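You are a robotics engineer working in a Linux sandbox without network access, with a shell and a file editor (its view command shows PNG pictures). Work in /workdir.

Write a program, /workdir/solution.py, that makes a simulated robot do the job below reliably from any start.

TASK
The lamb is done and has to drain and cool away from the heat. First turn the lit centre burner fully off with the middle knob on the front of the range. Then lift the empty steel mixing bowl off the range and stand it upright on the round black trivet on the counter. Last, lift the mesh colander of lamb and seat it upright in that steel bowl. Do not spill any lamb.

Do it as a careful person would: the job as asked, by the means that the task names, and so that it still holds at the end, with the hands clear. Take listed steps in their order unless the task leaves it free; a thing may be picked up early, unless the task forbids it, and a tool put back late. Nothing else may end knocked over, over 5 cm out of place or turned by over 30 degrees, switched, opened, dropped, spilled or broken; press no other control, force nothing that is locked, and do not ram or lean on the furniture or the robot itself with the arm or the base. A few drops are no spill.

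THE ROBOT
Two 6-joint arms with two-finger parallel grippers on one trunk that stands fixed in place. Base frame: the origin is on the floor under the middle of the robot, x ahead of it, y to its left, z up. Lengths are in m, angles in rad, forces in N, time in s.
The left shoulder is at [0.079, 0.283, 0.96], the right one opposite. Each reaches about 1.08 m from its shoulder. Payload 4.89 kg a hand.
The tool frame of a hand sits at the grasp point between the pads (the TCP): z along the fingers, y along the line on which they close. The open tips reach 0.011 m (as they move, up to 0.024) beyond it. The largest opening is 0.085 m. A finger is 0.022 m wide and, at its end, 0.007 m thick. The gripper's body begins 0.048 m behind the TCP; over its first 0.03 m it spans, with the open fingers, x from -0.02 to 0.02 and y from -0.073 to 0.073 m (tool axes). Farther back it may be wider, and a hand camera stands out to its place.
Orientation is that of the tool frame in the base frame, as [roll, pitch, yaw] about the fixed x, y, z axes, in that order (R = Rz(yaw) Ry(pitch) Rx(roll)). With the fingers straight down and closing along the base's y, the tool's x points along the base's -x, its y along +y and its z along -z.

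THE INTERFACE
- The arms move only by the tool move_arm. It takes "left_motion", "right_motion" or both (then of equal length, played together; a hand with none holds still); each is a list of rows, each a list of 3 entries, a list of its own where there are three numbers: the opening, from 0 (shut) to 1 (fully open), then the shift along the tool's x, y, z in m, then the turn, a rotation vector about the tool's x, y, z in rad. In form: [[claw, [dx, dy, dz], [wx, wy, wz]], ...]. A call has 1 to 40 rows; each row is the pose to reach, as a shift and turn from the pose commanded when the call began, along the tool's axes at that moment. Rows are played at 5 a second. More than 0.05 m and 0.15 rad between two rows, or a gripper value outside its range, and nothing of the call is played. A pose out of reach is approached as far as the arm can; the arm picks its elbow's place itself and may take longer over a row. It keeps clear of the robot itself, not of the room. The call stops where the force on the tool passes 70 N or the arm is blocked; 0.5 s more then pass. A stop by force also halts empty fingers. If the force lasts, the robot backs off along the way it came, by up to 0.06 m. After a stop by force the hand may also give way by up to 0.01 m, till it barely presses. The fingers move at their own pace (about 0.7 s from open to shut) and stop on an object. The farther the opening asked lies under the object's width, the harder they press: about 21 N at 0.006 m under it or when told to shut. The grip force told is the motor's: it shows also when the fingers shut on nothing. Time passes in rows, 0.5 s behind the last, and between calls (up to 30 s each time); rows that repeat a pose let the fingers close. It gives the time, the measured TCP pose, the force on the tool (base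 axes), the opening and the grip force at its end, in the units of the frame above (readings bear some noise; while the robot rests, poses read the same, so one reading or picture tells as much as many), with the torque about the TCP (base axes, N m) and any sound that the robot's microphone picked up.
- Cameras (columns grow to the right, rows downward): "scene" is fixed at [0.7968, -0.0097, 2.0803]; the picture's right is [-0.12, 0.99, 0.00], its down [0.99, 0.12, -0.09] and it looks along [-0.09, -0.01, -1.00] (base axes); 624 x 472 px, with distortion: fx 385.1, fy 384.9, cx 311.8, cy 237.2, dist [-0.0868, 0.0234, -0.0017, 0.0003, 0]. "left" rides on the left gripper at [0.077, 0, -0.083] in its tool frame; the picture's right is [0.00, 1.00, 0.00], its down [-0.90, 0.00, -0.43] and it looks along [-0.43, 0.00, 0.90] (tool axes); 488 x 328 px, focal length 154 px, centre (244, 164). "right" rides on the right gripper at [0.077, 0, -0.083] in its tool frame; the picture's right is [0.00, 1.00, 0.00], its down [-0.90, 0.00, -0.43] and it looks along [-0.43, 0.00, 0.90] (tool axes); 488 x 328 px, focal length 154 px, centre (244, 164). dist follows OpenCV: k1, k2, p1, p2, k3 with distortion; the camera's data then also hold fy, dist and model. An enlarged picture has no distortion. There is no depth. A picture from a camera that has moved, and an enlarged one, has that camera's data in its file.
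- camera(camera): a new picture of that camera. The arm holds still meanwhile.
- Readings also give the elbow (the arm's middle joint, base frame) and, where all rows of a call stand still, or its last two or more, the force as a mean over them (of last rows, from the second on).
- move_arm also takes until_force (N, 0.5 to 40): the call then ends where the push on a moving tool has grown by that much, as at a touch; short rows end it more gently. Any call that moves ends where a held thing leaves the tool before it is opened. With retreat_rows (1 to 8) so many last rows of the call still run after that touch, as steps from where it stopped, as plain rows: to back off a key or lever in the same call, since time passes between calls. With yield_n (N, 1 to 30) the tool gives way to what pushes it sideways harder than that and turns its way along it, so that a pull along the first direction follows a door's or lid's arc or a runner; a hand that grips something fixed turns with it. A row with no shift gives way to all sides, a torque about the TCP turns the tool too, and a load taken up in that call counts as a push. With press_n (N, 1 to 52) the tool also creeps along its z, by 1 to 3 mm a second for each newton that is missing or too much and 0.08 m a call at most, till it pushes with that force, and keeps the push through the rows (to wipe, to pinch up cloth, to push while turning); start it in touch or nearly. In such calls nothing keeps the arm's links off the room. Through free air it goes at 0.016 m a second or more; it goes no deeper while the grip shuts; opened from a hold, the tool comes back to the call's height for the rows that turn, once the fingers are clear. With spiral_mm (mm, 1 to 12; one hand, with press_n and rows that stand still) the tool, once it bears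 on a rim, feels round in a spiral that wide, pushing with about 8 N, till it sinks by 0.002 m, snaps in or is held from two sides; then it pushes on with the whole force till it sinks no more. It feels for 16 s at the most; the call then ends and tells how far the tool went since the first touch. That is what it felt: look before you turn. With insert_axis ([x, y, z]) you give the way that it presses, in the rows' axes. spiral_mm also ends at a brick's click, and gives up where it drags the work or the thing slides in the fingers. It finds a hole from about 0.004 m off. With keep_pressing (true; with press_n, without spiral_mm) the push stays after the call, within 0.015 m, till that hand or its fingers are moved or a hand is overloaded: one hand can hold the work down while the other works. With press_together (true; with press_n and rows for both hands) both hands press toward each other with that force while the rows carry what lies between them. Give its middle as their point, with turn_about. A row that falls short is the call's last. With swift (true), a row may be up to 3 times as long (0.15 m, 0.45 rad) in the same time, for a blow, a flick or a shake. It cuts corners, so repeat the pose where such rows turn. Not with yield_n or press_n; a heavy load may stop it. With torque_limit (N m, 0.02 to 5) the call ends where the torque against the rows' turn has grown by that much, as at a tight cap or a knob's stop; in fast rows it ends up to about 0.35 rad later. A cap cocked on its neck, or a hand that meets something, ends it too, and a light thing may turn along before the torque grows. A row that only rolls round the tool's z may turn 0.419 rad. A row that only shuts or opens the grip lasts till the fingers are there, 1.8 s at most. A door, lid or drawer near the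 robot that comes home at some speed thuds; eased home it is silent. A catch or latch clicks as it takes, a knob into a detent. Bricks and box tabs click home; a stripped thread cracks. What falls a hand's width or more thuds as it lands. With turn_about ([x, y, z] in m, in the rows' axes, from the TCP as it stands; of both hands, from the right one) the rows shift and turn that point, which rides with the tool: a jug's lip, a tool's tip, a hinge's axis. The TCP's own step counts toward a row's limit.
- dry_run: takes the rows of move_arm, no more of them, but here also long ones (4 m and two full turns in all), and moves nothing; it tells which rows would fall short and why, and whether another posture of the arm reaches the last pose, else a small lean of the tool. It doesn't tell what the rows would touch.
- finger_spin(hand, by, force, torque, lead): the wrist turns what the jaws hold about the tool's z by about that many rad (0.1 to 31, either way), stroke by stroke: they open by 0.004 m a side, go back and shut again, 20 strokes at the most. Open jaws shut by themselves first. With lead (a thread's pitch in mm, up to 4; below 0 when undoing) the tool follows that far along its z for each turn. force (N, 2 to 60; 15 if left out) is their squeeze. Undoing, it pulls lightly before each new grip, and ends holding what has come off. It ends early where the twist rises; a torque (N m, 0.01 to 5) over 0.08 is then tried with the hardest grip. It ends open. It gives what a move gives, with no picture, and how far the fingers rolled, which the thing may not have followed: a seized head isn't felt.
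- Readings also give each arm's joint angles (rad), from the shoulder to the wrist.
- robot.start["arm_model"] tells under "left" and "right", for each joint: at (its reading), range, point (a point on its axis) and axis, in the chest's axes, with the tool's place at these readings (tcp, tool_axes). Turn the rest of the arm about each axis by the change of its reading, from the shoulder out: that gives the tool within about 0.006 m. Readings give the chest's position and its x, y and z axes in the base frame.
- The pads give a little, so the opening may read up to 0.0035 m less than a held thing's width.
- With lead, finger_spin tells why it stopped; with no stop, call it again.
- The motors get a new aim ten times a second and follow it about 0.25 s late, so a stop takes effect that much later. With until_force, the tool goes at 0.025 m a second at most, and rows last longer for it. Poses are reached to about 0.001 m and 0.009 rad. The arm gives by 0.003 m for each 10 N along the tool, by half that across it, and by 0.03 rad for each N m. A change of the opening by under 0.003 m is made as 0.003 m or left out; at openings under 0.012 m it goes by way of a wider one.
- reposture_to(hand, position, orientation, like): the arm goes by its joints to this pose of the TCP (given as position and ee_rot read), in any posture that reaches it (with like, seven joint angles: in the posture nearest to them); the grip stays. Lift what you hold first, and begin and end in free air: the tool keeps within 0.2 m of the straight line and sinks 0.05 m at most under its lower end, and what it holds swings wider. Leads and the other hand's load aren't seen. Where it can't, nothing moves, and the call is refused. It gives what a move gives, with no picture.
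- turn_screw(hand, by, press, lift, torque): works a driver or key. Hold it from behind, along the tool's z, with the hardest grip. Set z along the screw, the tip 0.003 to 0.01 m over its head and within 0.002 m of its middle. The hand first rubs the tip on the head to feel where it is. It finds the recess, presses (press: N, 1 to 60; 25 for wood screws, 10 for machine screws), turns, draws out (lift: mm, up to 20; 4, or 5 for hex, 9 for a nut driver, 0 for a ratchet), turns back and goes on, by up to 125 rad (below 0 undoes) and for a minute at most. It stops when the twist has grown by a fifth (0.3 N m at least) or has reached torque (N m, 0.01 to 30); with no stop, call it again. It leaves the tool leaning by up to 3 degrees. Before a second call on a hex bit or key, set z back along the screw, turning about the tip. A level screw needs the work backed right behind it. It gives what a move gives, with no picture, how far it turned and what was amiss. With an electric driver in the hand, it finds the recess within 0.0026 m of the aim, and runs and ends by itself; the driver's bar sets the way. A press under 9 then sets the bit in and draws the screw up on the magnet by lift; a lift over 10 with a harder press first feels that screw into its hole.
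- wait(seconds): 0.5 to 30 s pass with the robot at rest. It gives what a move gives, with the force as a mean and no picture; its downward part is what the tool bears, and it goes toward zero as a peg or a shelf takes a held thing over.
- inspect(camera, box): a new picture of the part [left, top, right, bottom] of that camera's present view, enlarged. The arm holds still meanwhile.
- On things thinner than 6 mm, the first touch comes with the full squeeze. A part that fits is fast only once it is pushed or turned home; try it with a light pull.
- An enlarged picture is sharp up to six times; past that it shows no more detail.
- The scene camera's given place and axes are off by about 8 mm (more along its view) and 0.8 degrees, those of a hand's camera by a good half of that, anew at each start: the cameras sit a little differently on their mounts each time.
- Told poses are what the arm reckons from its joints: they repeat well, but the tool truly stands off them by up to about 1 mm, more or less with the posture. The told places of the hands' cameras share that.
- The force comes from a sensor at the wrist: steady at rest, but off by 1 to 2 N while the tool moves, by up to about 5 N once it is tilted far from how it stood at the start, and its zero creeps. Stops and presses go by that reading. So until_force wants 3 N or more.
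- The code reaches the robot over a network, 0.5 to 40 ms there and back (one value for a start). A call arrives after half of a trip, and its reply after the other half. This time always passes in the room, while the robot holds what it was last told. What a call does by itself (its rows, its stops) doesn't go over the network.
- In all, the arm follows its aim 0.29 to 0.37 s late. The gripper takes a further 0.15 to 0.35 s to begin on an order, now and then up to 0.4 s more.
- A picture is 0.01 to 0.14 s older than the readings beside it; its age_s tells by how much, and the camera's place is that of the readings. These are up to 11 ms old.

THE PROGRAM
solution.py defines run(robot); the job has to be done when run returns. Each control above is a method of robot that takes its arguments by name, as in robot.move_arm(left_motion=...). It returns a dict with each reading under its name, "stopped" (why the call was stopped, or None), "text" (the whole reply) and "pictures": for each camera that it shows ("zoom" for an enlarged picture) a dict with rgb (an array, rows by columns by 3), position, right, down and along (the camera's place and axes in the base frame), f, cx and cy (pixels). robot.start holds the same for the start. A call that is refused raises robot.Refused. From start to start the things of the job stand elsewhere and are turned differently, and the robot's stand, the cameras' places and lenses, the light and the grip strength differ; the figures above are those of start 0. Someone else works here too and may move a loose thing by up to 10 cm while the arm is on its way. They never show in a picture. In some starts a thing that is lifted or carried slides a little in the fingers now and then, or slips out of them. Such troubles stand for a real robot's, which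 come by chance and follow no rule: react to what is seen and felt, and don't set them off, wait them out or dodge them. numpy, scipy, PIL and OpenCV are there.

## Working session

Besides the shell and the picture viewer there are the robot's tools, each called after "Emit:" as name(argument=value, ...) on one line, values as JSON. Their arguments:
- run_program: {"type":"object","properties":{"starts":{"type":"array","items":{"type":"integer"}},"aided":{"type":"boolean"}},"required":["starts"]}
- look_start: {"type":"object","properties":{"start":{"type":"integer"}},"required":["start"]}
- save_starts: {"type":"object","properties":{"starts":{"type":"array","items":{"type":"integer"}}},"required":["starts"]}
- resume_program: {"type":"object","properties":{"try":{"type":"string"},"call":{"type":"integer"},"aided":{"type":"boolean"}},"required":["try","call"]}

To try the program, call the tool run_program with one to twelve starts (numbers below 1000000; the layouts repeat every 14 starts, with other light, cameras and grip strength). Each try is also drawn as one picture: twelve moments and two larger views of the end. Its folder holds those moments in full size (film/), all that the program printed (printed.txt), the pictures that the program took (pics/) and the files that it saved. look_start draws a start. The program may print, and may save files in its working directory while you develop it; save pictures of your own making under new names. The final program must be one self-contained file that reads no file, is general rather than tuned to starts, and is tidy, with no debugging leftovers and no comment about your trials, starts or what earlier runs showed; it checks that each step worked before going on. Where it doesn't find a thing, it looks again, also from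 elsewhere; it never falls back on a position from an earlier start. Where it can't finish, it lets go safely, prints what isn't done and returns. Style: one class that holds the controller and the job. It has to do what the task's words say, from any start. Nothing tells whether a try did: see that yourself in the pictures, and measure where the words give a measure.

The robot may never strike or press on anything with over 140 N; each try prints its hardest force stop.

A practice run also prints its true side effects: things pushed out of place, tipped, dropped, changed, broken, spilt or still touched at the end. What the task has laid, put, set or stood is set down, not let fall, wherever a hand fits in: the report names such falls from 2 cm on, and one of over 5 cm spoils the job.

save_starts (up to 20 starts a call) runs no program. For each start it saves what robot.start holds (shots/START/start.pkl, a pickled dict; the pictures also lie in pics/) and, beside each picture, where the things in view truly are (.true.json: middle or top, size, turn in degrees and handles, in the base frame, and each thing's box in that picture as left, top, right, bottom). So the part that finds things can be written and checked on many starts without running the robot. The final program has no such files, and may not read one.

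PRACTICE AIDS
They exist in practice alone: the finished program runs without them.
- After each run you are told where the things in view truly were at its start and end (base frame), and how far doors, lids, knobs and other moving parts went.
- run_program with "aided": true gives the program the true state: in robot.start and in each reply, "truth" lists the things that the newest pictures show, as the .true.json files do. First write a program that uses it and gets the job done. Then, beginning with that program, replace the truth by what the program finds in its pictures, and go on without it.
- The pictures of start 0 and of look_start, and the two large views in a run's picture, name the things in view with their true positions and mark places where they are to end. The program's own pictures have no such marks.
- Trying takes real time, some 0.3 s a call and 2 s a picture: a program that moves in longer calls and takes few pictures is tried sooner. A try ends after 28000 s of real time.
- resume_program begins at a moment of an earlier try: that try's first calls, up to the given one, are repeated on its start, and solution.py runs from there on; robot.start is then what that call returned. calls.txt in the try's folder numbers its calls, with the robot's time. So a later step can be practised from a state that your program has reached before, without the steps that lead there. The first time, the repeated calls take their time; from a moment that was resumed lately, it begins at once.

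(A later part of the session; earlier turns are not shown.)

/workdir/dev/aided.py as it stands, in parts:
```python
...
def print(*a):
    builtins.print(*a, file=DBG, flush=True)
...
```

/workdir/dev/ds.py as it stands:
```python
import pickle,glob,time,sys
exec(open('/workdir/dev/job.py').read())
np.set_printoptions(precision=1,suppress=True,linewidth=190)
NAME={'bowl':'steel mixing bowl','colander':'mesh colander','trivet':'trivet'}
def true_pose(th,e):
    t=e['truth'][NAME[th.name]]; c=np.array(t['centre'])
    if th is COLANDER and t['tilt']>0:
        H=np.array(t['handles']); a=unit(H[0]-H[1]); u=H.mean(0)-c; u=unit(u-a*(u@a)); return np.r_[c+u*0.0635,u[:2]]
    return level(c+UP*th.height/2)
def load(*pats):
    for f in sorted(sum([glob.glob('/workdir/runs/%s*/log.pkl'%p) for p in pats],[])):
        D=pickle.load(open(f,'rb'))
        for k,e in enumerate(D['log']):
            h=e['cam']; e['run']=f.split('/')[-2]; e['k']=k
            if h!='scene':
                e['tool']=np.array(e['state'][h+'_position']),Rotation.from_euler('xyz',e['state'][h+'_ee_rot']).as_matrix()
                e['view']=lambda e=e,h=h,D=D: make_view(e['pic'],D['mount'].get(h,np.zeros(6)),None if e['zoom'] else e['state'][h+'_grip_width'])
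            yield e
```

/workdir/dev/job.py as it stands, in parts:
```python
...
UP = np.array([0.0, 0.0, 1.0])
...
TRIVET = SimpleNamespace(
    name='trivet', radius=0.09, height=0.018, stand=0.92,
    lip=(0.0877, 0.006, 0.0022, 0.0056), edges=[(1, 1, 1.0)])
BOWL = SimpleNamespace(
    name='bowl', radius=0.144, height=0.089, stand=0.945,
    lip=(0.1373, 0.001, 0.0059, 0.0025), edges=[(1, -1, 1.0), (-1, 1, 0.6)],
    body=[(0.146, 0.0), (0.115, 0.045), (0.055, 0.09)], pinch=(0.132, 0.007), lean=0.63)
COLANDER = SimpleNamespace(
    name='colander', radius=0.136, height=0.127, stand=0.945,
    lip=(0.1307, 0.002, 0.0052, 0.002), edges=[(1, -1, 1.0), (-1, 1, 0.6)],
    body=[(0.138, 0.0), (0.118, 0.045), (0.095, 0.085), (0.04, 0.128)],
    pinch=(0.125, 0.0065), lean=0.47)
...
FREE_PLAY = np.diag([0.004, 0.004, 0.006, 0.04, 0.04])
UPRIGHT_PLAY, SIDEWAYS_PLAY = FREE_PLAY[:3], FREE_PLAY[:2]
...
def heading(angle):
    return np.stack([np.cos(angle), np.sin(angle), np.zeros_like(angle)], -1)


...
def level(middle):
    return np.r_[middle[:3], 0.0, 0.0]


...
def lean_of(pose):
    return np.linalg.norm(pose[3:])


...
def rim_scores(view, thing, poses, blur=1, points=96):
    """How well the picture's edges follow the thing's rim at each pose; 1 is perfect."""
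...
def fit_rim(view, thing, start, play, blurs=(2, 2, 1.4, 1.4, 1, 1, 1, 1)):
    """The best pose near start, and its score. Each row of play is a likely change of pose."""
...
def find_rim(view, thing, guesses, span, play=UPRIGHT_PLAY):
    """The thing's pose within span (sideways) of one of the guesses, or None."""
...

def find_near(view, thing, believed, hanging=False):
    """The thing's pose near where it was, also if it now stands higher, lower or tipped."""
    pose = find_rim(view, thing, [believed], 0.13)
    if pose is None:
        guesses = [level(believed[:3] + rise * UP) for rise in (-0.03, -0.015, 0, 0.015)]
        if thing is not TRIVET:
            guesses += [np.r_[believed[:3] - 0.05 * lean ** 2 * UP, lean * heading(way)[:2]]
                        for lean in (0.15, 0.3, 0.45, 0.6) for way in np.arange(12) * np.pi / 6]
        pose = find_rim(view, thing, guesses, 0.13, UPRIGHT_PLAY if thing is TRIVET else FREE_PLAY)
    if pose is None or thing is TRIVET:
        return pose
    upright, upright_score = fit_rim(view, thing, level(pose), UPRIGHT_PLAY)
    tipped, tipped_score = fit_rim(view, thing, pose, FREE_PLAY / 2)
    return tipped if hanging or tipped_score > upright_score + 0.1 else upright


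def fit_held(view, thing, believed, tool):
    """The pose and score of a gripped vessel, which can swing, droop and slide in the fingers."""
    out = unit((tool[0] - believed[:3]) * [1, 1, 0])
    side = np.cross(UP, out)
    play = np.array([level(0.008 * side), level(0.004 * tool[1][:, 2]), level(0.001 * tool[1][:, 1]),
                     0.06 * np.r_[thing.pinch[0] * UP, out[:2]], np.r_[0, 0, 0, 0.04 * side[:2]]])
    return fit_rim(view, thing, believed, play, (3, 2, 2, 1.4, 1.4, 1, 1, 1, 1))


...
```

View /workdir/dev/v.png

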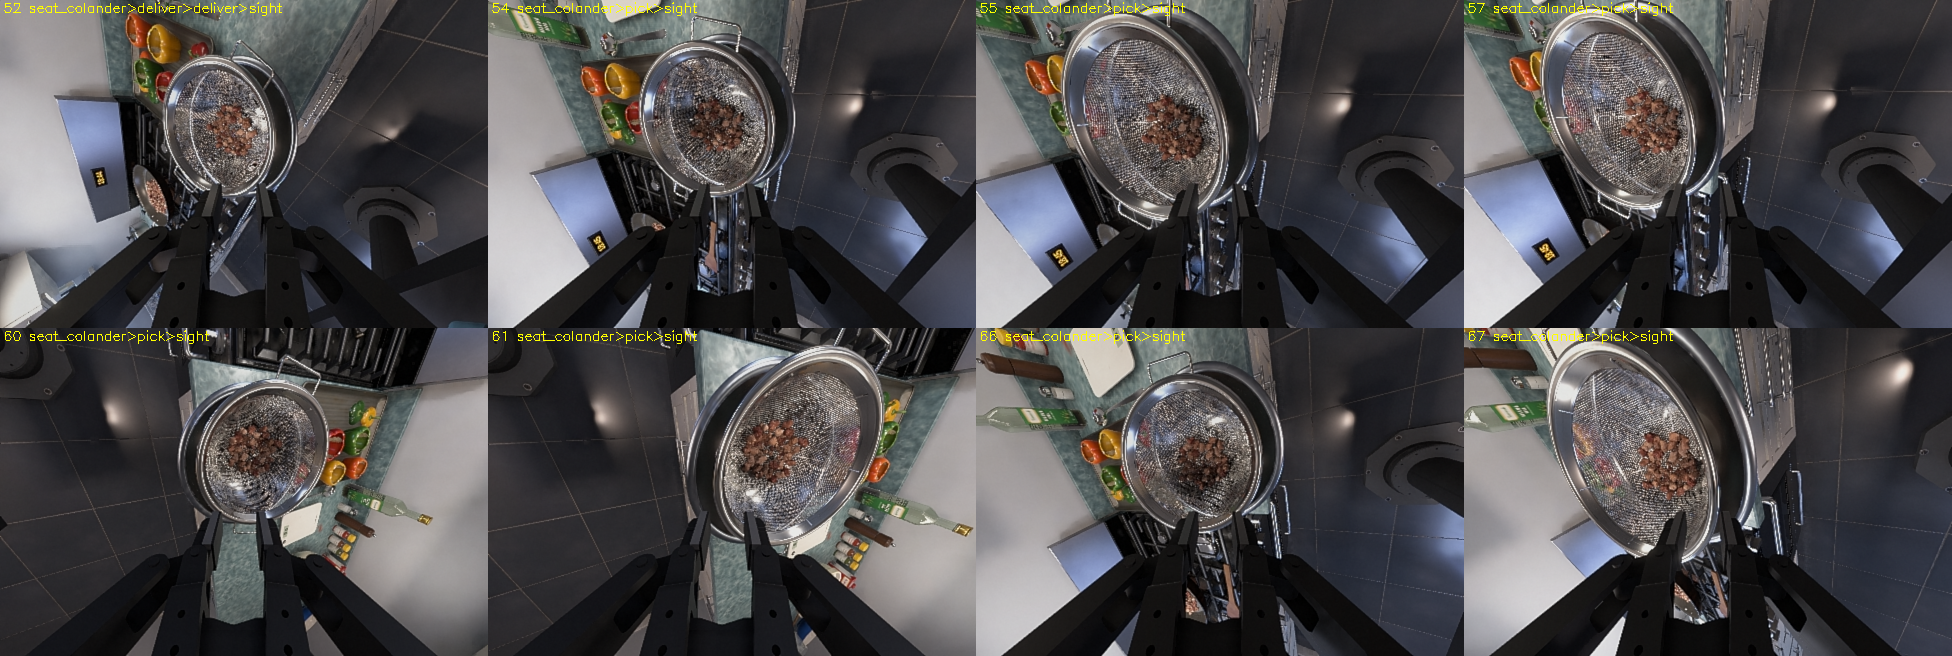

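```bash
cd /workdir && cp dev/job.py dev/job_v2.py && python - <<'EOF'
s=open('dev/job.py').read()
old=s[s.index("def find_near("):s.index("def fit_held(")]
new='''def find_near(view, thing, believed, hanging=False):
    """The thing's pose near where it was, also if it now stands higher, lower or tipped."""
    def score(pose):
        return -1.0 if pose is None else rim_scores(view, thing, pose[None])[0]

    pose = find_rim(view, thing, [believed], 0.13)
    if score(pose) < 0.66:
        guesses = [level(believed[:3] + rise * UP) for rise in (-0.03, -0.015, 0, 0.015)]
        if thing is not TRIVET:
            guesses += [np.r_[believed[:3] - 0.05 * lean ** 2 * UP, lean * heading(way)[:2]]
                        for lean in (0.13, 0.26, 0.4, 0.55) for way in np.arange(12) * np.pi / 6]
        other = find_rim(view, thing, guesses, 0.13, UPRIGHT_PLAY if thing is TRIVET else FREE_PLAY)
        pose = other if score(other) > score(pose) + 0.08 else pose
    if pose is None or thing is TRIVET:
        return pose
    upright, upright_score = fit_rim(view, thing, level(pose), UPRIGHT_PLAY)
    tipped, tipped_score = fit_rim(view, thing, pose, FREE_PLAY / 2)
    return tipped if hanging or tipped_score > upright_score + 0.1 else upright


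'''
s=s.replace(old,new); open('dev/job.py','w').write(s)
EOF
cat > dev/tnear.py <<'EOF'
exec(open('/workdir/dev/ds.py').read())
import multiprocessing as mp,re
cv2.setNumThreads(1)
E=[e for e in load('017','018','029','030') if e['cam']!='scene' and not e['zoom'] and e['tag'].endswith('sight') and e['tag']!='stand_bowl>sight' and '029_start30003' not in e['run'] and '029_start30002' not in e['run']]
def one(k):
    e=E[k]; th=COLANDER if e['tag'].startswith('seat') else BOWL
    T=open('runs/%s/dbg.txt'%e['run']).read().split('\n')
    i=[k for k,l in enumerate(T) if l.startswith('#') and ' pic %d '%e['k'] in l][0]
    l=[l for l in T[i+1:i+5] if 'find_near' in l and 'None' not in l]
    if not l: return None
    sc=float(l[0].split()[-1]); t=e['truth'][NAME[th.name]]['tilt']
    if sc>0.72 and t<3: return None
    old=np.array(re.search(r'\[([^\]]*)\]',l[0]).group(1).split(),float)
    v=e['view'](); tp=true_pose(th,e); t0=time.process_time()
    p=find_near(v,th,level(tp[:3]+[0.008,-0.008,0.003]),'hand_over' in e['tag'] and e['cam']=='right')
    return e['run'],e['k'],th.name,t,np.array([sc*100,np.linalg.norm(old-tp[:3])*1000,rim_scores(v,th,p[None])[0]*100,np.linalg.norm((p-tp)[:3])*1000,np.degrees(lean_of(p)),time.process_time()-t0])
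O=[o for o in mp.Pool(2).map(one,range(len(E))) if o]
for o in O:
    if o[3]>=3 or o[4][3]>7 or o[4][4]>3: print(*o)
A=np.array([o[4] for o in O if o[3]<3]); print(len(A)); print(np.percentile(A,[50,90,100],axis=0))
EOF
time python dev/tnear.py
```

```text
017_start6 43 colander 1 [70.   4.2 73.4  8.2  0.9  0.5]
029_start30005 40 colander 13 [76.   5.1 79.1  2.  13.3  1.5]
029_start30005 41 colander 13 [75.   8.3 74.8  1.6 13.7  1.5]
029_start30005 42 colander 13 [74.   7.7 75.5  1.2 13.5  1.5]
029_start30006 52 colander 6 [65.  20.1 78.2  2.1  5.9  1.6]
029_start30006 54 colander 6 [65.  14.7 65.4 14.6  0.   1.6]
029_start30006 55 colander 6 [55.  25.  71.3  3.7  7.2  1.6]
029_start30006 56 colander 6 [56.  28.9 71.3  2.8  6.6  1.6]
029_start30006 61 colander 5 [68.   4.7 67.3 12.7  0.   0.5]
029_start30006 62 colander 5 [75.   2.3 75.   3.4  3.6  1.5]
030_start30006 52 colander 8 [60.  32.8 75.7  7.   7.2  1.5]
030_start30006 54 colander 8 [58.  31.1 72.7  2.2  7.6  1.5]
030_start30006 55 colander 8 [48.  43.6 72.9  2.4  7.8  1.5]
030_start30006 56 colander 8 [49.  54.8 71.5  3.2  9.8  1.5]
030_start30006 57 colander 8 [48.  61.3 72.1  4.5  9.3  1.5]
030_start30006 60 colander 8 [54.  31.  73.3  3.   9.2  1.7]
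030_start30006 61 colander 8 [54.  38.1 77.2  3.4  7.8  1.7]
030_start30006 62 colander 8 [52.  21.3 74.7  3.1  7.5  1.7]
030_start30006 63 colander 8 [54.  21.4 75.8  2.7  8.   1.8]
030_start30006 66 colander 14 [68.   7.4 69.7  2.2 15.1  1.7]
030_start30006 67 colander 14 [57.   6.5 63.1  2.9 14.3  1.8]
030_start30006 69 colander 14 [62.   3.  61.9  3.7 14.2  1.9]
030_start30006 70 colander 14 [71.   7.5 69.4  6.9 14.   1.9]
030_start30006 71 colander 14 [68.   9.  70.3  5.  14.1  2. ]
030_start30008 41 colander 15 [47.  44.5 83.2 11.8 18.4  1.9]
030_start30008 42 colander 15 [49.  59.2 75.9  3.3 15.9  1.9]
030_start30008 43 colander 15 [49.  45.2 79.4  3.4 16.1  1.8]
030_start30008 44 colander 15 [46.  67.  77.7  3.6 16.3  1.7]
030_start30008 47 colander 15 [53.  44.8 82.   6.2 15.9  1.6]
030_start30008 48 colander 15 [70.  15.8 77.2  1.7 14.7  1.6]
030_start30008 49 colander 15 [72.   9.8 78.9  1.1 14.6  1.6]
030_start30008 56 colander 0 [62.  12.3 62.4 12.3  0.   1.8]
030_start30010 58 colander 0 [64.   3.7 65.7  8.2  0.   1.8]
030_start30010 59 colander 0 [62.  12.9 63.  13.3  0.   1.9]
030_start30010 61 colander 0 [61.  12.7 61.4 12.6  0.   1.9]
030_start30011 44 colander 4 [73.   1.3 72.8  1.3  4.6  1.9]
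030_start30011 45 colander 4 [80.   1.5 80.9  9.9  5.1  1.9]
60
[[69.5  2.7 70.4  2.5  0.   0.5]
 [72.   7.  72.4  6.1  0.   1.8]
 [72.  12.9 88.4 13.3  1.4  1.9]]
real	0m57.386s
user	1m35.577s
sys	0m5.492s
```

```bash
cd /workdir; wc -l dev/job.py; sed -n 1,520p dev/job.py
```

```text
1032 dev/job.py
"""Turns the centre burner off, stands the steel bowl on the trivet and seats the colander in it.

Round things are found by their rims. A rim's pose is (x, y, z, lean to x, lean to y) of its
middle. A bearing is the direction from that middle to the place where a hand grips the rim.
A tool pose is a pair (position, axes). All lengths are in m and all angles in rad.
"""
import itertools
import warnings
from types import SimpleNamespace

import cv2
import numpy as np
from scipy.optimize import least_squares
from scipy.spatial.transform import Rotation

UP = np.array([0.0, 0.0, 1.0])
SIDE = {'left': 1, 'right': -1}
OTHER = {'left': 'right', 'right': 'left'}
CAMERA = np.array([0.077, 0.0, -0.083])
REACH = 1.25
TRIES = 5

# stand: usual height of what it stands on; a search begins there and measures the true height.
# lip: radius, depth under the top, half width and half height of the rim's cross-section.
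# edges: side of the lip, change of brightness outward and weight of each edge that it shows.
# body: radius and depth of circles that enclose it.
# pinch: radius and depth of the lip's middle between the pads; lean: the fingers' slant there.
TRIVET = SimpleNamespace(
    name='trivet', radius=0.09, height=0.018, stand=0.92,
    lip=(0.0877, 0.006, 0.0022, 0.0056), edges=[(1, 1, 1.0)])
BOWL = SimpleNamespace(
    name='bowl', radius=0.144, height=0.089, stand=0.945,
    lip=(0.1373, 0.001, 0.0059, 0.0025), edges=[(1, -1, 1.0), (-1, 1, 0.6)],
    body=[(0.146, 0.0), (0.115, 0.045), (0.055, 0.09)], pinch=(0.132, 0.007), lean=0.63)
COLANDER = SimpleNamespace(
    name='colander', radius=0.136, height=0.127, stand=0.945,
    lip=(0.1307, 0.002, 0.0052, 0.002), edges=[(1, -1, 1.0), (-1, 1, 0.6)],
    body=[(0.138, 0.0), (0.118, 0.045), (0.095, 0.085), (0.04, 0.128)],
    pinch=(0.125, 0.0065), lean=0.47)
BOWL_FLOOR, GRIP_DEPTH = 0.004, 0.0245
HANDLE_REACH, HANDLE_HALF, HANDLE_BERTH = 0.16, 0.037, 0.55

# The range's knobs: their spacing, the red mark over each axis, the bar's face before the panel.
KNOB_ROW = np.array([-0.325, -0.24, -0.155, 0.0, 0.155, 0.24, 0.325])
MARK_RISE, BAR_FACE = 0.032, 0.046

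# How far a fit may stray from its first guess in each part of a rim's pose.
FREE_PLAY = np.diag([0.004, 0.004, 0.006, 0.04, 0.04])
UPRIGHT_PLAY, SIDEWAYS_PLAY = FREE_PLAY[:3], FREE_PLAY[:2]


def unit(v):
    return v / np.linalg.norm(v, axis=-1, keepdims=True)


def wrap(angle):
    return (angle + np.pi) % (2 * np.pi) - np.pi


def heading(angle):
    return np.stack([np.cos(angle), np.sin(angle), np.zeros_like(angle)], -1)


def azimuth(v):
    return np.arctan2(v[1], v[0])


def turned(rotvec):
    return Rotation.from_rotvec(rotvec).as_matrix()


def frame(z, x):
    z = unit(z)
    x = unit(x - z * (x @ z))
    return np.column_stack([x, np.cross(z, x), z])


def level(middle):
    return np.r_[middle[:3], 0.0, 0.0]


def rim_axes(pose):
    return turned(np.stack([-pose[..., 4], pose[..., 3], 0 * pose[..., 0]], -1))


def lean_of(pose):
    return np.linalg.norm(pose[3:])


def apart(a, b):
    return np.linalg.norm(a[:2] - b[:2])


def make_view(picture, mount=np.zeros(6), opening=None):
    """A picture with its camera, set right by the mount's error; fingers are masked out."""
    axes = Rotation.from_matrix(np.column_stack([picture[k] for k in ('right', 'down', 'along')]))
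    rgb = picture['rgb'].astype(np.float32)
    view = SimpleNamespace(
        rgb=rgb, grey=rgb.mean(2), eye=picture['position'] + axes.apply(mount[:3]),
        axes=axes.as_matrix() @ turned(mount[3:]), dist=picture.get('dist'),
        focal=np.array([picture['f'], picture.get('fy', picture['f'])]),
        middle=np.array([picture['cx'], picture['cy']]) - 0.5,
        clear=np.ones(rgb.shape[:2], np.float32), slopes={})
    if opening is not None:
        row, column = np.indices(view.clear.shape)
        x, y = (column - view.middle[0]) / view.focal[0], (row - view.middle[1]) / view.focal[1]
        view.clear[y > 0.09 + 0.55 * np.maximum(0, abs(x) - 0.12 - 4.6 * opening)] = 0
    return view


def project(view, points):
    """Pixels of points, and whether each lies before the camera."""
    local = (points - view.eye) @ view.axes
    depth = np.maximum(local[..., 2], 1e-3)
    x, y = local[..., 0] / depth, local[..., 1] / depth
    ahead = (depth > 0.01) & (x * x + y * y < 4)
    if view.dist is not None:
        k1, k2, p1, p2, k3 = view.dist
        r = np.minimum(x * x + y * y, 4)
        gain = 1 + r * (k1 + r * (k2 + r * k3))
        x, y = (x * gain + 2 * p1 * x * y + p2 * (r + 2 * x * x),
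                y * gain + 2 * p2 * x * y + p1 * (r + 2 * y * y))
    return (np.stack([x, y], -1) * view.focal + view.middle).astype(np.float32), ahead


def sample(view, points, image):
    """The image's values at a two-dimensional array of points, and which of them are in view."""
    pixels, ahead = project(view, points)
    seen = ahead & (cv2.remap(view.clear, pixels, None, cv2.INTER_LINEAR) > 0.99)
    return cv2.remap(image, pixels, None, cv2.INTER_LINEAR), seen


def mask_out(view, thing, pose):
    """Marks the part of the view that a vessel hides."""
    ring = heading(np.linspace(0, 2 * np.pi, 90))
    body = np.concatenate([r * ring - depth * UP for r, depth in thing.body])
    body = pose[:3] + body @ rim_axes(pose).T
    pixels = project(view, body[(body - view.eye) @ view.axes[:, 2] > 0.01])[0]
    cv2.fillConvexPoly(view.clear, cv2.convexHull(pixels.astype(np.int32)), 0)
    view.clear, view.slopes = cv2.erode(view.clear, np.ones((7, 7))), {}


def log_grey(view, blur):
    return np.log(cv2.GaussianBlur(view.grey, (0, 0), blur) + 20)


def slopes(view, blur):
    """The directions of the picture's edges, with its mask as a third layer."""
    if blur not in view.slopes:
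        image = log_grey(view, blur)
        slope = np.dstack([cv2.Sobel(image, -1, 1, 0), cv2.Sobel(image, -1, 0, 1)]) * blur / 8
        slope /= np.sqrt((slope ** 2).sum(2, keepdims=True) + 0.02 ** 2)
        view.slopes[blur] = np.dstack([slope * view.clear[..., None], view.clear])
    return view.slopes[blur]


def rim_scores(view, thing, poses, blur=1, points=96):
    """How well the picture's edges follow the thing's rim at each pose; 1 is perfect."""
    axes = rim_axes(poses)
    out = heading(np.linspace(0, 2 * np.pi, points, endpoint=False)) @ axes.transpose(0, 2, 1)
    up = axes[:, None, :, 2]
    radius, drop, wide, high = thing.lip
    core = poses[:, None, :3] + radius * out - drop * up
    rise, run = (((view.eye - core) * axis).sum(2, keepdims=True) for axis in (up, out))
    outline = (wide ** 2 * rise * out - high ** 2 * run * up) / np.hypot(wide * rise, high * run)
    total = seen = whole = 0
    for side, sign, weight in thing.edges:
        pixels, ahead = project(view, core + side * outline)
        way = np.roll(pixels, -1, 1) - np.roll(pixels, 1, 1)
        way /= np.linalg.norm(way, axis=2, keepdims=True) + 1e-6
        slope = cv2.remap(slopes(view, blur), pixels, None, cv2.INTER_LINEAR) * ahead[..., None]
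        across = sign * (slope[..., 1] * way[..., 0] - slope[..., 0] * way[..., 1])
        along = abs((slope[..., :2] * way).sum(2))
        total += weight * (np.maximum(across, -0.7 * across) - along).sum(1)
        seen += weight * slope[..., 2].sum(1)
        whole += weight * points
    return total / np.maximum(seen, 0.35 * whole)


def fit_rim(view, thing, start, play, blurs=(2, 2, 1.4, 1.4, 1, 1, 1, 1)):
    """The best pose near start, and its score. Each row of play is a likely change of pose."""
    random = np.random.default_rng(0)
    mean, spread = np.zeros(len(play)), np.eye(len(play))
    for blur in blurs:
        steps = mean + random.standard_normal((250, len(play))) @ spread
        scores = rim_scores(view, thing, start + steps @ play, blur) - 0.003 * (steps ** 2).sum(1)
        best = steps[np.argsort(-scores)[:25]]
        mean = best.mean(0)
        spread = np.linalg.cholesky(1.5 * np.cov(best.T) + 0.001 * np.eye(len(play))).T
    pose = start + mean @ play
    return pose, rim_scores(view, thing, pose[None])[0]


def redness(rgb):
    return (rgb[..., 0] + 5) / (rgb[..., 1] + 5)


def looks_like(view, thing, pose):
    """Tells the smooth bowl, the mesh with lamb in it and the black trivet from other rings."""
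    ring = heading(np.linspace(0, 2 * np.pi, 60)) @ rim_axes(pose).T * thing.radius
    disc = pose[:3] + np.sqrt(np.linspace(0.01, 0.64, 14))[:, None, None] * ring
    colour, seen = sample(view, disc, cv2.GaussianBlur(view.rgb, (0, 0), 1))
    usable = seen & (colour.max(2) < 215)
    if usable.sum() < max(40, seen.sum() / 4):
        return False
    colour = colour[usable]
    rough = np.median(sample(view, disc, abs(log_grey(view, 0.8) - log_grey(view, 2)))[0][seen])
    if thing is TRIVET:
        around, seen = sample(view, pose[:3] + 1.2 * ring[None], view.rgb)
        return (seen.sum() > 8 and rough > 0.014 and np.median(colour) < np.median(around[seen])
                and np.median(redness(around[seen])) < 0.97 * np.median(redness(view.rgb)))
    lamb = np.mean(redness(colour) > 1.25 * np.percentile(redness(colour), 10))
    if thing is BOWL:
        return rough < 0.036 and lamb < 0.05
    return rough > 0.024 and 0.02 < lamb < 0.26


def find_rim(view, thing, guesses, span, play=UPRIGHT_PLAY):
    """The thing's pose within span (sideways) of one of the guesses, or None."""
    steps = np.arange(-span, span + 1e-6, 0.005 if len(guesses) == 1 else 0.008)
    shifts = np.array([(x, y, 0, 0, 0) for x in steps for y in steps])
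    poses = np.concatenate([guess + shifts for guess in guesses])
    poses = poses[(poses[:, 0] > 0) & (np.linalg.norm(poses[:, :2], axis=1) < REACH)]
    blur = 2 if view.focal[0] > 500 * np.linalg.norm(guesses[0][:3] - view.eye) else 1
    scores = np.concatenate([rim_scores(view, thing, poses[k:k + 4000], blur, 48)
                             for k in range(0, len(poses), 4000)])
    fits = []
    for _ in range(10):
        start = poses[scores.argmax()]
        scores[np.linalg.norm(poses[:, :3] - start[:3], axis=1) < 0.008 + 0.02 * span] = -1
        fits.append(fit_rim(view, thing, start, play))
    for pose, score in sorted(fits, key=lambda fit: -fit[1]):
        if score > 0.4 and looks_like(view, thing, pose):
            return pose
    return None


def find_near(view, thing, believed, hanging=False):
    """The thing's pose near where it was, also if it now stands higher, lower or tipped."""
    def score(pose):
        return -1.0 if pose is None else rim_scores(view, thing, pose[None])[0]

    pose = find_rim(view, thing, [believed], 0.13)
    if score(pose) < 0.66:
        guesses = [level(believed[:3] + rise * UP) for rise in (-0.03, -0.015, 0, 0.015)]
        if thing is not TRIVET:
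            guesses += [np.r_[believed[:3] - 0.05 * lean ** 2 * UP, lean * heading(way)[:2]]
                        for lean in (0.13, 0.26, 0.4, 0.55) for way in np.arange(12) * np.pi / 6]
        other = find_rim(view, thing, guesses, 0.13, UPRIGHT_PLAY if thing is TRIVET else FREE_PLAY)
        pose = other if score(other) > score(pose) + 0.08 else pose
    if pose is None or thing is TRIVET:
        return pose
    upright, upright_score = fit_rim(view, thing, level(pose), UPRIGHT_PLAY)
    tipped, tipped_score = fit_rim(view, thing, pose, FREE_PLAY / 2)
    return tipped if hanging or tipped_score > upright_score + 0.1 else upright


def fit_held(view, thing, believed, tool):
    """The pose and score of a gripped vessel, which can swing, droop and slide in the fingers."""
    out = unit((tool[0] - believed[:3]) * [1, 1, 0])
    side = np.cross(UP, out)
    play = np.array([level(0.008 * side), level(0.004 * tool[1][:, 2]), level(0.001 * tool[1][:, 1]),
                     0.06 * np.r_[thing.pinch[0] * UP, out[:2]], np.r_[0, 0, 0, 0.04 * side[:2]]])
    return fit_rim(view, thing, believed, play, (3, 2, 2, 1.4, 1.4, 1, 1, 1, 1))


def find_handles(view, pose):
    """The direction of the colander's two wire handles, or None if they do not stand out."""
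    angles = np.radians(np.arange(360))
    out, side = heading(angles)[:, None], heading(angles + np.pi / 2)[:, None]
    bar = HANDLE_REACH * out + np.linspace(-0.8, 0.8, 16)[:, None] * HANDLE_HALF * side
    legs = np.linspace(0.138, 0.154, 8)[:, None] * out
    wire = np.concatenate([bar, legs + HANDLE_HALF * side, legs - HANDLE_HALF * side], 1)
    across = np.concatenate([np.repeat(out, 16, 1), np.repeat(side, 16, 1)], 1)
    image = log_grey(view, 0.6)
    layers = [sample(view, pose[:3] + (wire + k * across - 0.003 * UP) @ rim_axes(pose).T, image)
              for k in (-0.005, 0, 0.005)]
    (inner, _), (middle, seen), (outer, _) = layers
    ridge = np.tanh(8 * (middle - np.maximum(inner, outer))).clip(0) * seen
    scores = ridge.mean(1).reshape(2, -1).sum(0)
    best = angles[scores.argmax()]
    rival = scores[abs(np.sin(angles[:len(scores)] - best)) > 0.3].max()
    return best if scores.max() > max(0.7, 1.6 * rival) else None


def find_mount(views):
    """The error of a hand camera's stated place and axes, from views of one scene."""
    focal, middle = 220.0, np.array([330, 300])
    x, y = np.meshgrid(np.arange(660) - middle[0], np.arange(500) - middle[1])
    fan = np.dstack([x, y, np.full(x.shape, focal)]) @ views[0].axes.T
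    features = []
    for view in views:
        image, seen = sample(view, view.eye + fan, view.grey)
        spots, marks = cv2.SIFT_create(contrastThreshold=0.015).detectAndCompute(
            image.astype(np.uint8), cv2.erode(seen.astype(np.uint8), np.ones((13, 13))))
        rays = np.array([[*(spot.pt - middle - 0.25), focal] for spot in spots]).reshape(-1, 3)
        features.append((unit(rays) @ views[0].axes.T, marks))
    pairs = []
    for i, j in itertools.combinations([k for k, f in enumerate(features) if len(f[0]) > 9], 2):
        for best, second in cv2.BFMatcher().knnMatch(features[i][1], features[j][1], k=2):
            a, b = features[i][0][best.queryIdx], features[j][0][best.trainIdx]
            if best.distance < 0.75 * second.distance and a @ b > 0.95:
                pairs.append((i, j, a @ views[i].axes, b @ views[j].axes))
    mount = np.zeros(6)
    if len(pairs) < 100:
        return mount
    i, j, a, b = map(np.array, zip(*pairs))
    axes, eyes = np.array([v.axes for v in views]), np.array([v.eye for v in views])

    def misses(mount, scale):
        places = eyes + axes @ mount[:3]
        ray_a, ray_b = (np.einsum('nij,nj->ni', axes[k], ray @ turned(mount[3:]).T)
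                        for k, ray in ((i, a), (j, b)))
        normal = np.cross(unit(places[i] - places[j]), ray_a + ray_b)
        miss = (normal * (ray_a - ray_b)).sum(1) / np.maximum(np.linalg.norm(normal, axis=1), 0.3)
        return np.r_[miss / scale, mount[:3] / 0.01, mount[3:] / 0.02]

    for scale in (0.01, 0.003, 0.0012):
        mount = least_squares(misses, mount, loss='cauchy', x_scale=0.005, args=(scale,)).x
    return mount


def red_marks(view):
    """The lines of sight (eye, direction) to the small red marks in an enlarged view."""
    rgb = cv2.GaussianBlur(view.rgb, (0, 0), 1)
    rgb /= np.median((rgb + 1) / (rgb[..., 1:2] + 1), axis=(0, 1))
    red = (rgb[..., 0] - rgb[..., 1:].max(2)) / (rgb[..., 0] + 20)
    count, labels, stats, _ = cv2.connectedComponentsWithStats((red > 0.2).astype(np.uint8))
    lines = []
    for k in range(1, count):
        if stats[k, 4] >= 5 and stats[k, 2:4].max() < 0.09 * view.focal[0]:
            blob = labels == k
            pixel = np.argwhere(blob & (red > 0.7 * red[blob].max())).mean(0)[::-1]
            lines.append((view.eye, view.axes @ unit(np.r_[(pixel - view.middle) / view.focal, 1])))
    return lines


def mark_misses(row, lines):
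    """Angles between lines of sight and the marks of a row (x, y, z of the middle knob, inward)."""
    marks = row[:3] + MARK_RISE * UP + KNOB_ROW[:, None] * heading(row[3] + np.pi / 2)
    eyes, rays = map(np.array, zip(*lines))
    return unit(marks - eyes[:, None]) - rays[:, None]


def find_knob_row(lines, guess):
    """The row of seven knobs near a guess, from marks seen from one place above it, or None."""
    best, most = None, 6
    for (eye, a), (_, b) in itertools.permutations([s for s in lines if s[1][2] < -0.1], 2):
        a, b = a / -a[2], b / -b[2]
        inward = azimuth(b - a) - np.pi / 2
        if abs(wrap(inward - guess[3])) > 0.5 or apart(a, b) < 0.1:
            continue
        for first, second in itertools.combinations(KNOB_ROW, 2):
            mark = eye + a * (second - first) / apart(a, b)
            row = np.r_[mark - MARK_RISE * UP - first * unit(b - a), inward]
            if abs(row[2] - guess[2]) < 0.1 and apart(row, guess) < 0.25:
                miss = np.linalg.norm(mark_misses(row, lines), axis=2).min(0)
                votes = np.exp(-(miss / 0.012) ** 2).sum()
                if votes > most:
                    best, most = row, votes
    return best


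def fit_knob_row(lines, row):
    """The row that fits marks seen from several places."""
    for scale in (0.02, 0.005, 0.002):
        miss = np.linalg.norm(mark_misses(row, lines), axis=2)
        near = np.flatnonzero(miss.min(1) < 5 * scale + 0.01)
        pairs = near, miss.argmin(1)[near]
        row = least_squares(lambda r: mark_misses(r, lines)[pairs].ravel(), row,
                            loss='cauchy', f_scale=scale, x_scale=0.01).x
    return row


def bar_angle(view, row):
    """How far the middle knob's bar is turned anticlockwise from upright, where it is off."""
    inward, left = heading(row[3]), heading(row[3] + np.pi / 2)
    along, across = np.meshgrid(np.linspace(-0.02, 0.02, 40), np.linspace(-0.011, 0.011, 45))
    angles, image, contrast = np.radians(np.arange(-14, 166)), log_grey(view, 1), []
    for angle in angles:
        c, s = np.cos(angle), np.sin(angle)
        face = (along * c - across * s)[..., None] * UP + (along * s + across * c)[..., None] * left
        stripes = sample(view, row[:3] - BAR_FACE * inward + face, image)[0].mean(1)
        contrast.append(abs(np.diff(stripes)).sum())
    window = np.hanning(15)
    return angles[np.convolve(np.pad(contrast, 7, 'wrap'), window, 'valid').argmax()]


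def flame_area(view, row):
    """The share of blue flame where the centre burner shows under the pan."""
    side, rise = np.meshgrid(np.linspace(-0.07, 0.07, 60), np.linspace(0.085, 0.135, 25))
    gap = (row[:3] + 0.27 * heading(row[3]) + rise[..., None] * UP
           + side[..., None] * heading(row[3] + np.pi / 2))
    rgb = sample(view, gap, view.rgb)[0]
    return np.mean(rgb[..., 2] > 1.6 * rgb[..., 0] + 40)


def grip_pose(thing, pose, bearing, roll, back=0.0, up=0.0):
    """The tool pose with a finger on each side of the wall; roll picks the camera's side."""
    axes = rim_axes(pose)
    out, top = axes @ heading(bearing), axes[:, 2]
    z = -out * np.sin(thing.lean) - top * np.cos(thing.lean)
    lip = pose[:3] + thing.pinch[0] * out - thing.pinch[1] * top
    return lip + (GRIP_DEPTH - back) * z + up * UP, frame(z, roll * np.cross(top, out))


def straight(start, end, step=0.04, turn=0.13):
    """Tool poses along a straight line, near enough to each other to be rows."""
    twist = Rotation.from_matrix(start[1].T @ end[1]).as_rotvec()
    count = int(max(np.linalg.norm(end[0] - start[0]) / step, np.linalg.norm(twist) / turn)) + 1
    return [(start[0] + (end[0] - start[0]) * t, start[1] @ turned(twist * t))
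            for t in np.arange(1, count + 1) / count]


class Job:
    """The controller of the two arms, and the job. A step that fails raises RuntimeError."""

    def __init__(self, robot):
        self.robot = robot
        self.state = robot.start
        self.limits = np.array(robot.start['arm_model']['left']['range'])
        self.claw = {hand: 1.0 for hand in SIDE}
        self.hold = {hand: None for hand in SIDE}
        self.mount = {}
        self.place = {}
        self.free_spots = []
        self.tried = []
        self.front = None
        self.handles = None

    # Kinematics

    def base(self, hand):
        return np.array(self.state['chest position']) + [0.06, 0.42 * SIDE[hand], 0]

    def joints(self, hand, position, axes, flipped=False):
        """The joint angles for a tool pose with the elbow up, or None if it is out of reach."""
        side, z = SIDE[hand], axes[:, 2]
        wrist = position - 0.242 * z - self.base(hand)
        if np.hypot(*wrist[:2]) < 0.2:
            return None
        pan = azimuth(wrist) + side * np.arcsin(0.134 / np.hypot(*wrist[:2]))
        ahead, normal = heading(pan), heading(pan + np.pi / 2)
        bend = np.arccos(np.clip(-side * (z @ normal), -0.9999, 0.9999)) * (-1 if flipped else 1)
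        link = np.cross((z - (z @ normal) * normal) / np.sin(bend), normal)
        far, high = (wrist - 0.1 * link) @ ahead, (wrist - 0.1 * link)[2]
        cosine = (far ** 2 + high ** 2 - 0.425 ** 2 - 0.392 ** 2) / (2 * 0.425 * 0.392)
        if abs(cosine) > 1:
            return None
        elbow = np.arccos(cosine)
        lift = np.arctan2(far, high) - np.arctan2(0.392 * np.sin(elbow), 0.425 + 0.392 * cosine)
        pitch = wrap(np.arctan2(link[2], link @ ahead) + lift + elbow - 1.8) + 1.8
        roll = np.arctan2(side * np.cross(link, axes[:, 0]) @ z, -link @ axes[:, 0])
        return np.array([-side * pan, lift, 0, elbow, pitch, bend, roll])

    @staticmethod
    def tool_axes(hand, q):
        side = SIDE[hand]
        ahead, normal = heading(-side * q[0]), heading(-side * q[0] + np.pi / 2)
        link = ahead * np.cos(q[4] - q[1] - q[3]) + UP * np.sin(q[4] - q[1] - q[3])
        z = np.cross(normal, link) * np.sin(q[5]) - side * normal * np.cos(q[5])
        return frame(z, -link * np.cos(q[6]) + side * np.cross(z, link) * np.sin(q[6]))

    def ease(self, hand, poses):
        """The least room to joint limits and singular postures along tool poses; -1 if none."""
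        path = [self.joints(hand, *pose) for pose in poses]
        if any(q is None for q in path) or abs(np.diff(path, axis=0)).max() > 2:
            return -1.0
        q = np.array(path)
        room = np.delete(np.minimum(q - self.limits[:, 0], self.limits[:, 1] - q), 2, axis=1)
        return min(room.min(), q[:, 3].min() - 0.3, 2.7 - q[:, 3].max(),
                   abs(np.sin(q[:, 5])).min() - 0.25)

    def plan(self, hand, thing, start, goal, high, grips, ends=None):
        """The easiest of the grips (bearing, roll) and end bearings for a carry, with its ease."""
        if ends is None:
            ends = self.front + np.radians(np.arange(-100, 101, 20))
        best = SimpleNamespace(merit=-np.inf, ease=-1.0)
        for (bearing, roll), end in itertools.product(grips, ends):
            turn = wrap(end - bearing)
            way = [grip_pose(thing, level(np.r_[(start + (goal - start) * t)[:2], high]),
                             bearing + turn * t, roll) for t in (0, 0.5, 1)]
            ease = self.ease(hand, [
                grip_pose(thing, start, bearing, roll, 0.07, 0.09),
                grip_pose(thing, start, bearing, roll), *way, grip_pose(thing, goal, end, roll),
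                grip_pose(thing, goal, end, roll, 0.07, 0.09)])
            aside = abs(wrap(bearing - self.front)) + abs(wrap(end - self.front))
            repeats = self.tried.count((hand, thing.name, bearing, roll))
            merit = min(ease, 0.33) - 0.03 * aside - 0.06 * abs(turn) - 0.04 * repeats
            if merit > best.merit:
                best = SimpleNamespace(merit=merit, ease=ease, bearing=bearing, roll=roll, end=end)
        return best

    # Motion

    def tool(self, hand):
        return (np.array(self.state[hand + '_position']),
                Rotation.from_euler('xyz', self.state[hand + '_ee_rot']).as_matrix())

    def width(self, hand):
        return self.state[hand + '_grip_width']

    def flipped(self, hand):
        return self.state[hand + '_joint angles'][5] < 0

    def follow(self, hand, poses, **limits):
        """Plays tool poses. True if a given limit ended the motion; any other stop raises."""
        for k in range(0, len(poses), 24):
            origin, axes = self.tool(hand)
            rows = [[self.claw[hand], (axes.T @ (p - origin)).tolist(),
                     Rotation.from_matrix(axes.T @ r).as_rotvec().tolist()]
                    for p, r in poses[k:k + 24]]
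            self.state = self.robot.move_arm(**{hand + '_motion': rows}, **limits)
            if self.state['stopped']:
                self.check_hold(hand)
                if limits:
                    return True
                raise RuntimeError(f'the {hand} arm was stopped: {self.state["stopped"]}')
        if np.linalg.norm(self.tool(hand)[0] - poses[-1][0]) > 0.015:
            raise RuntimeError(f'the {hand} arm fell short')
```

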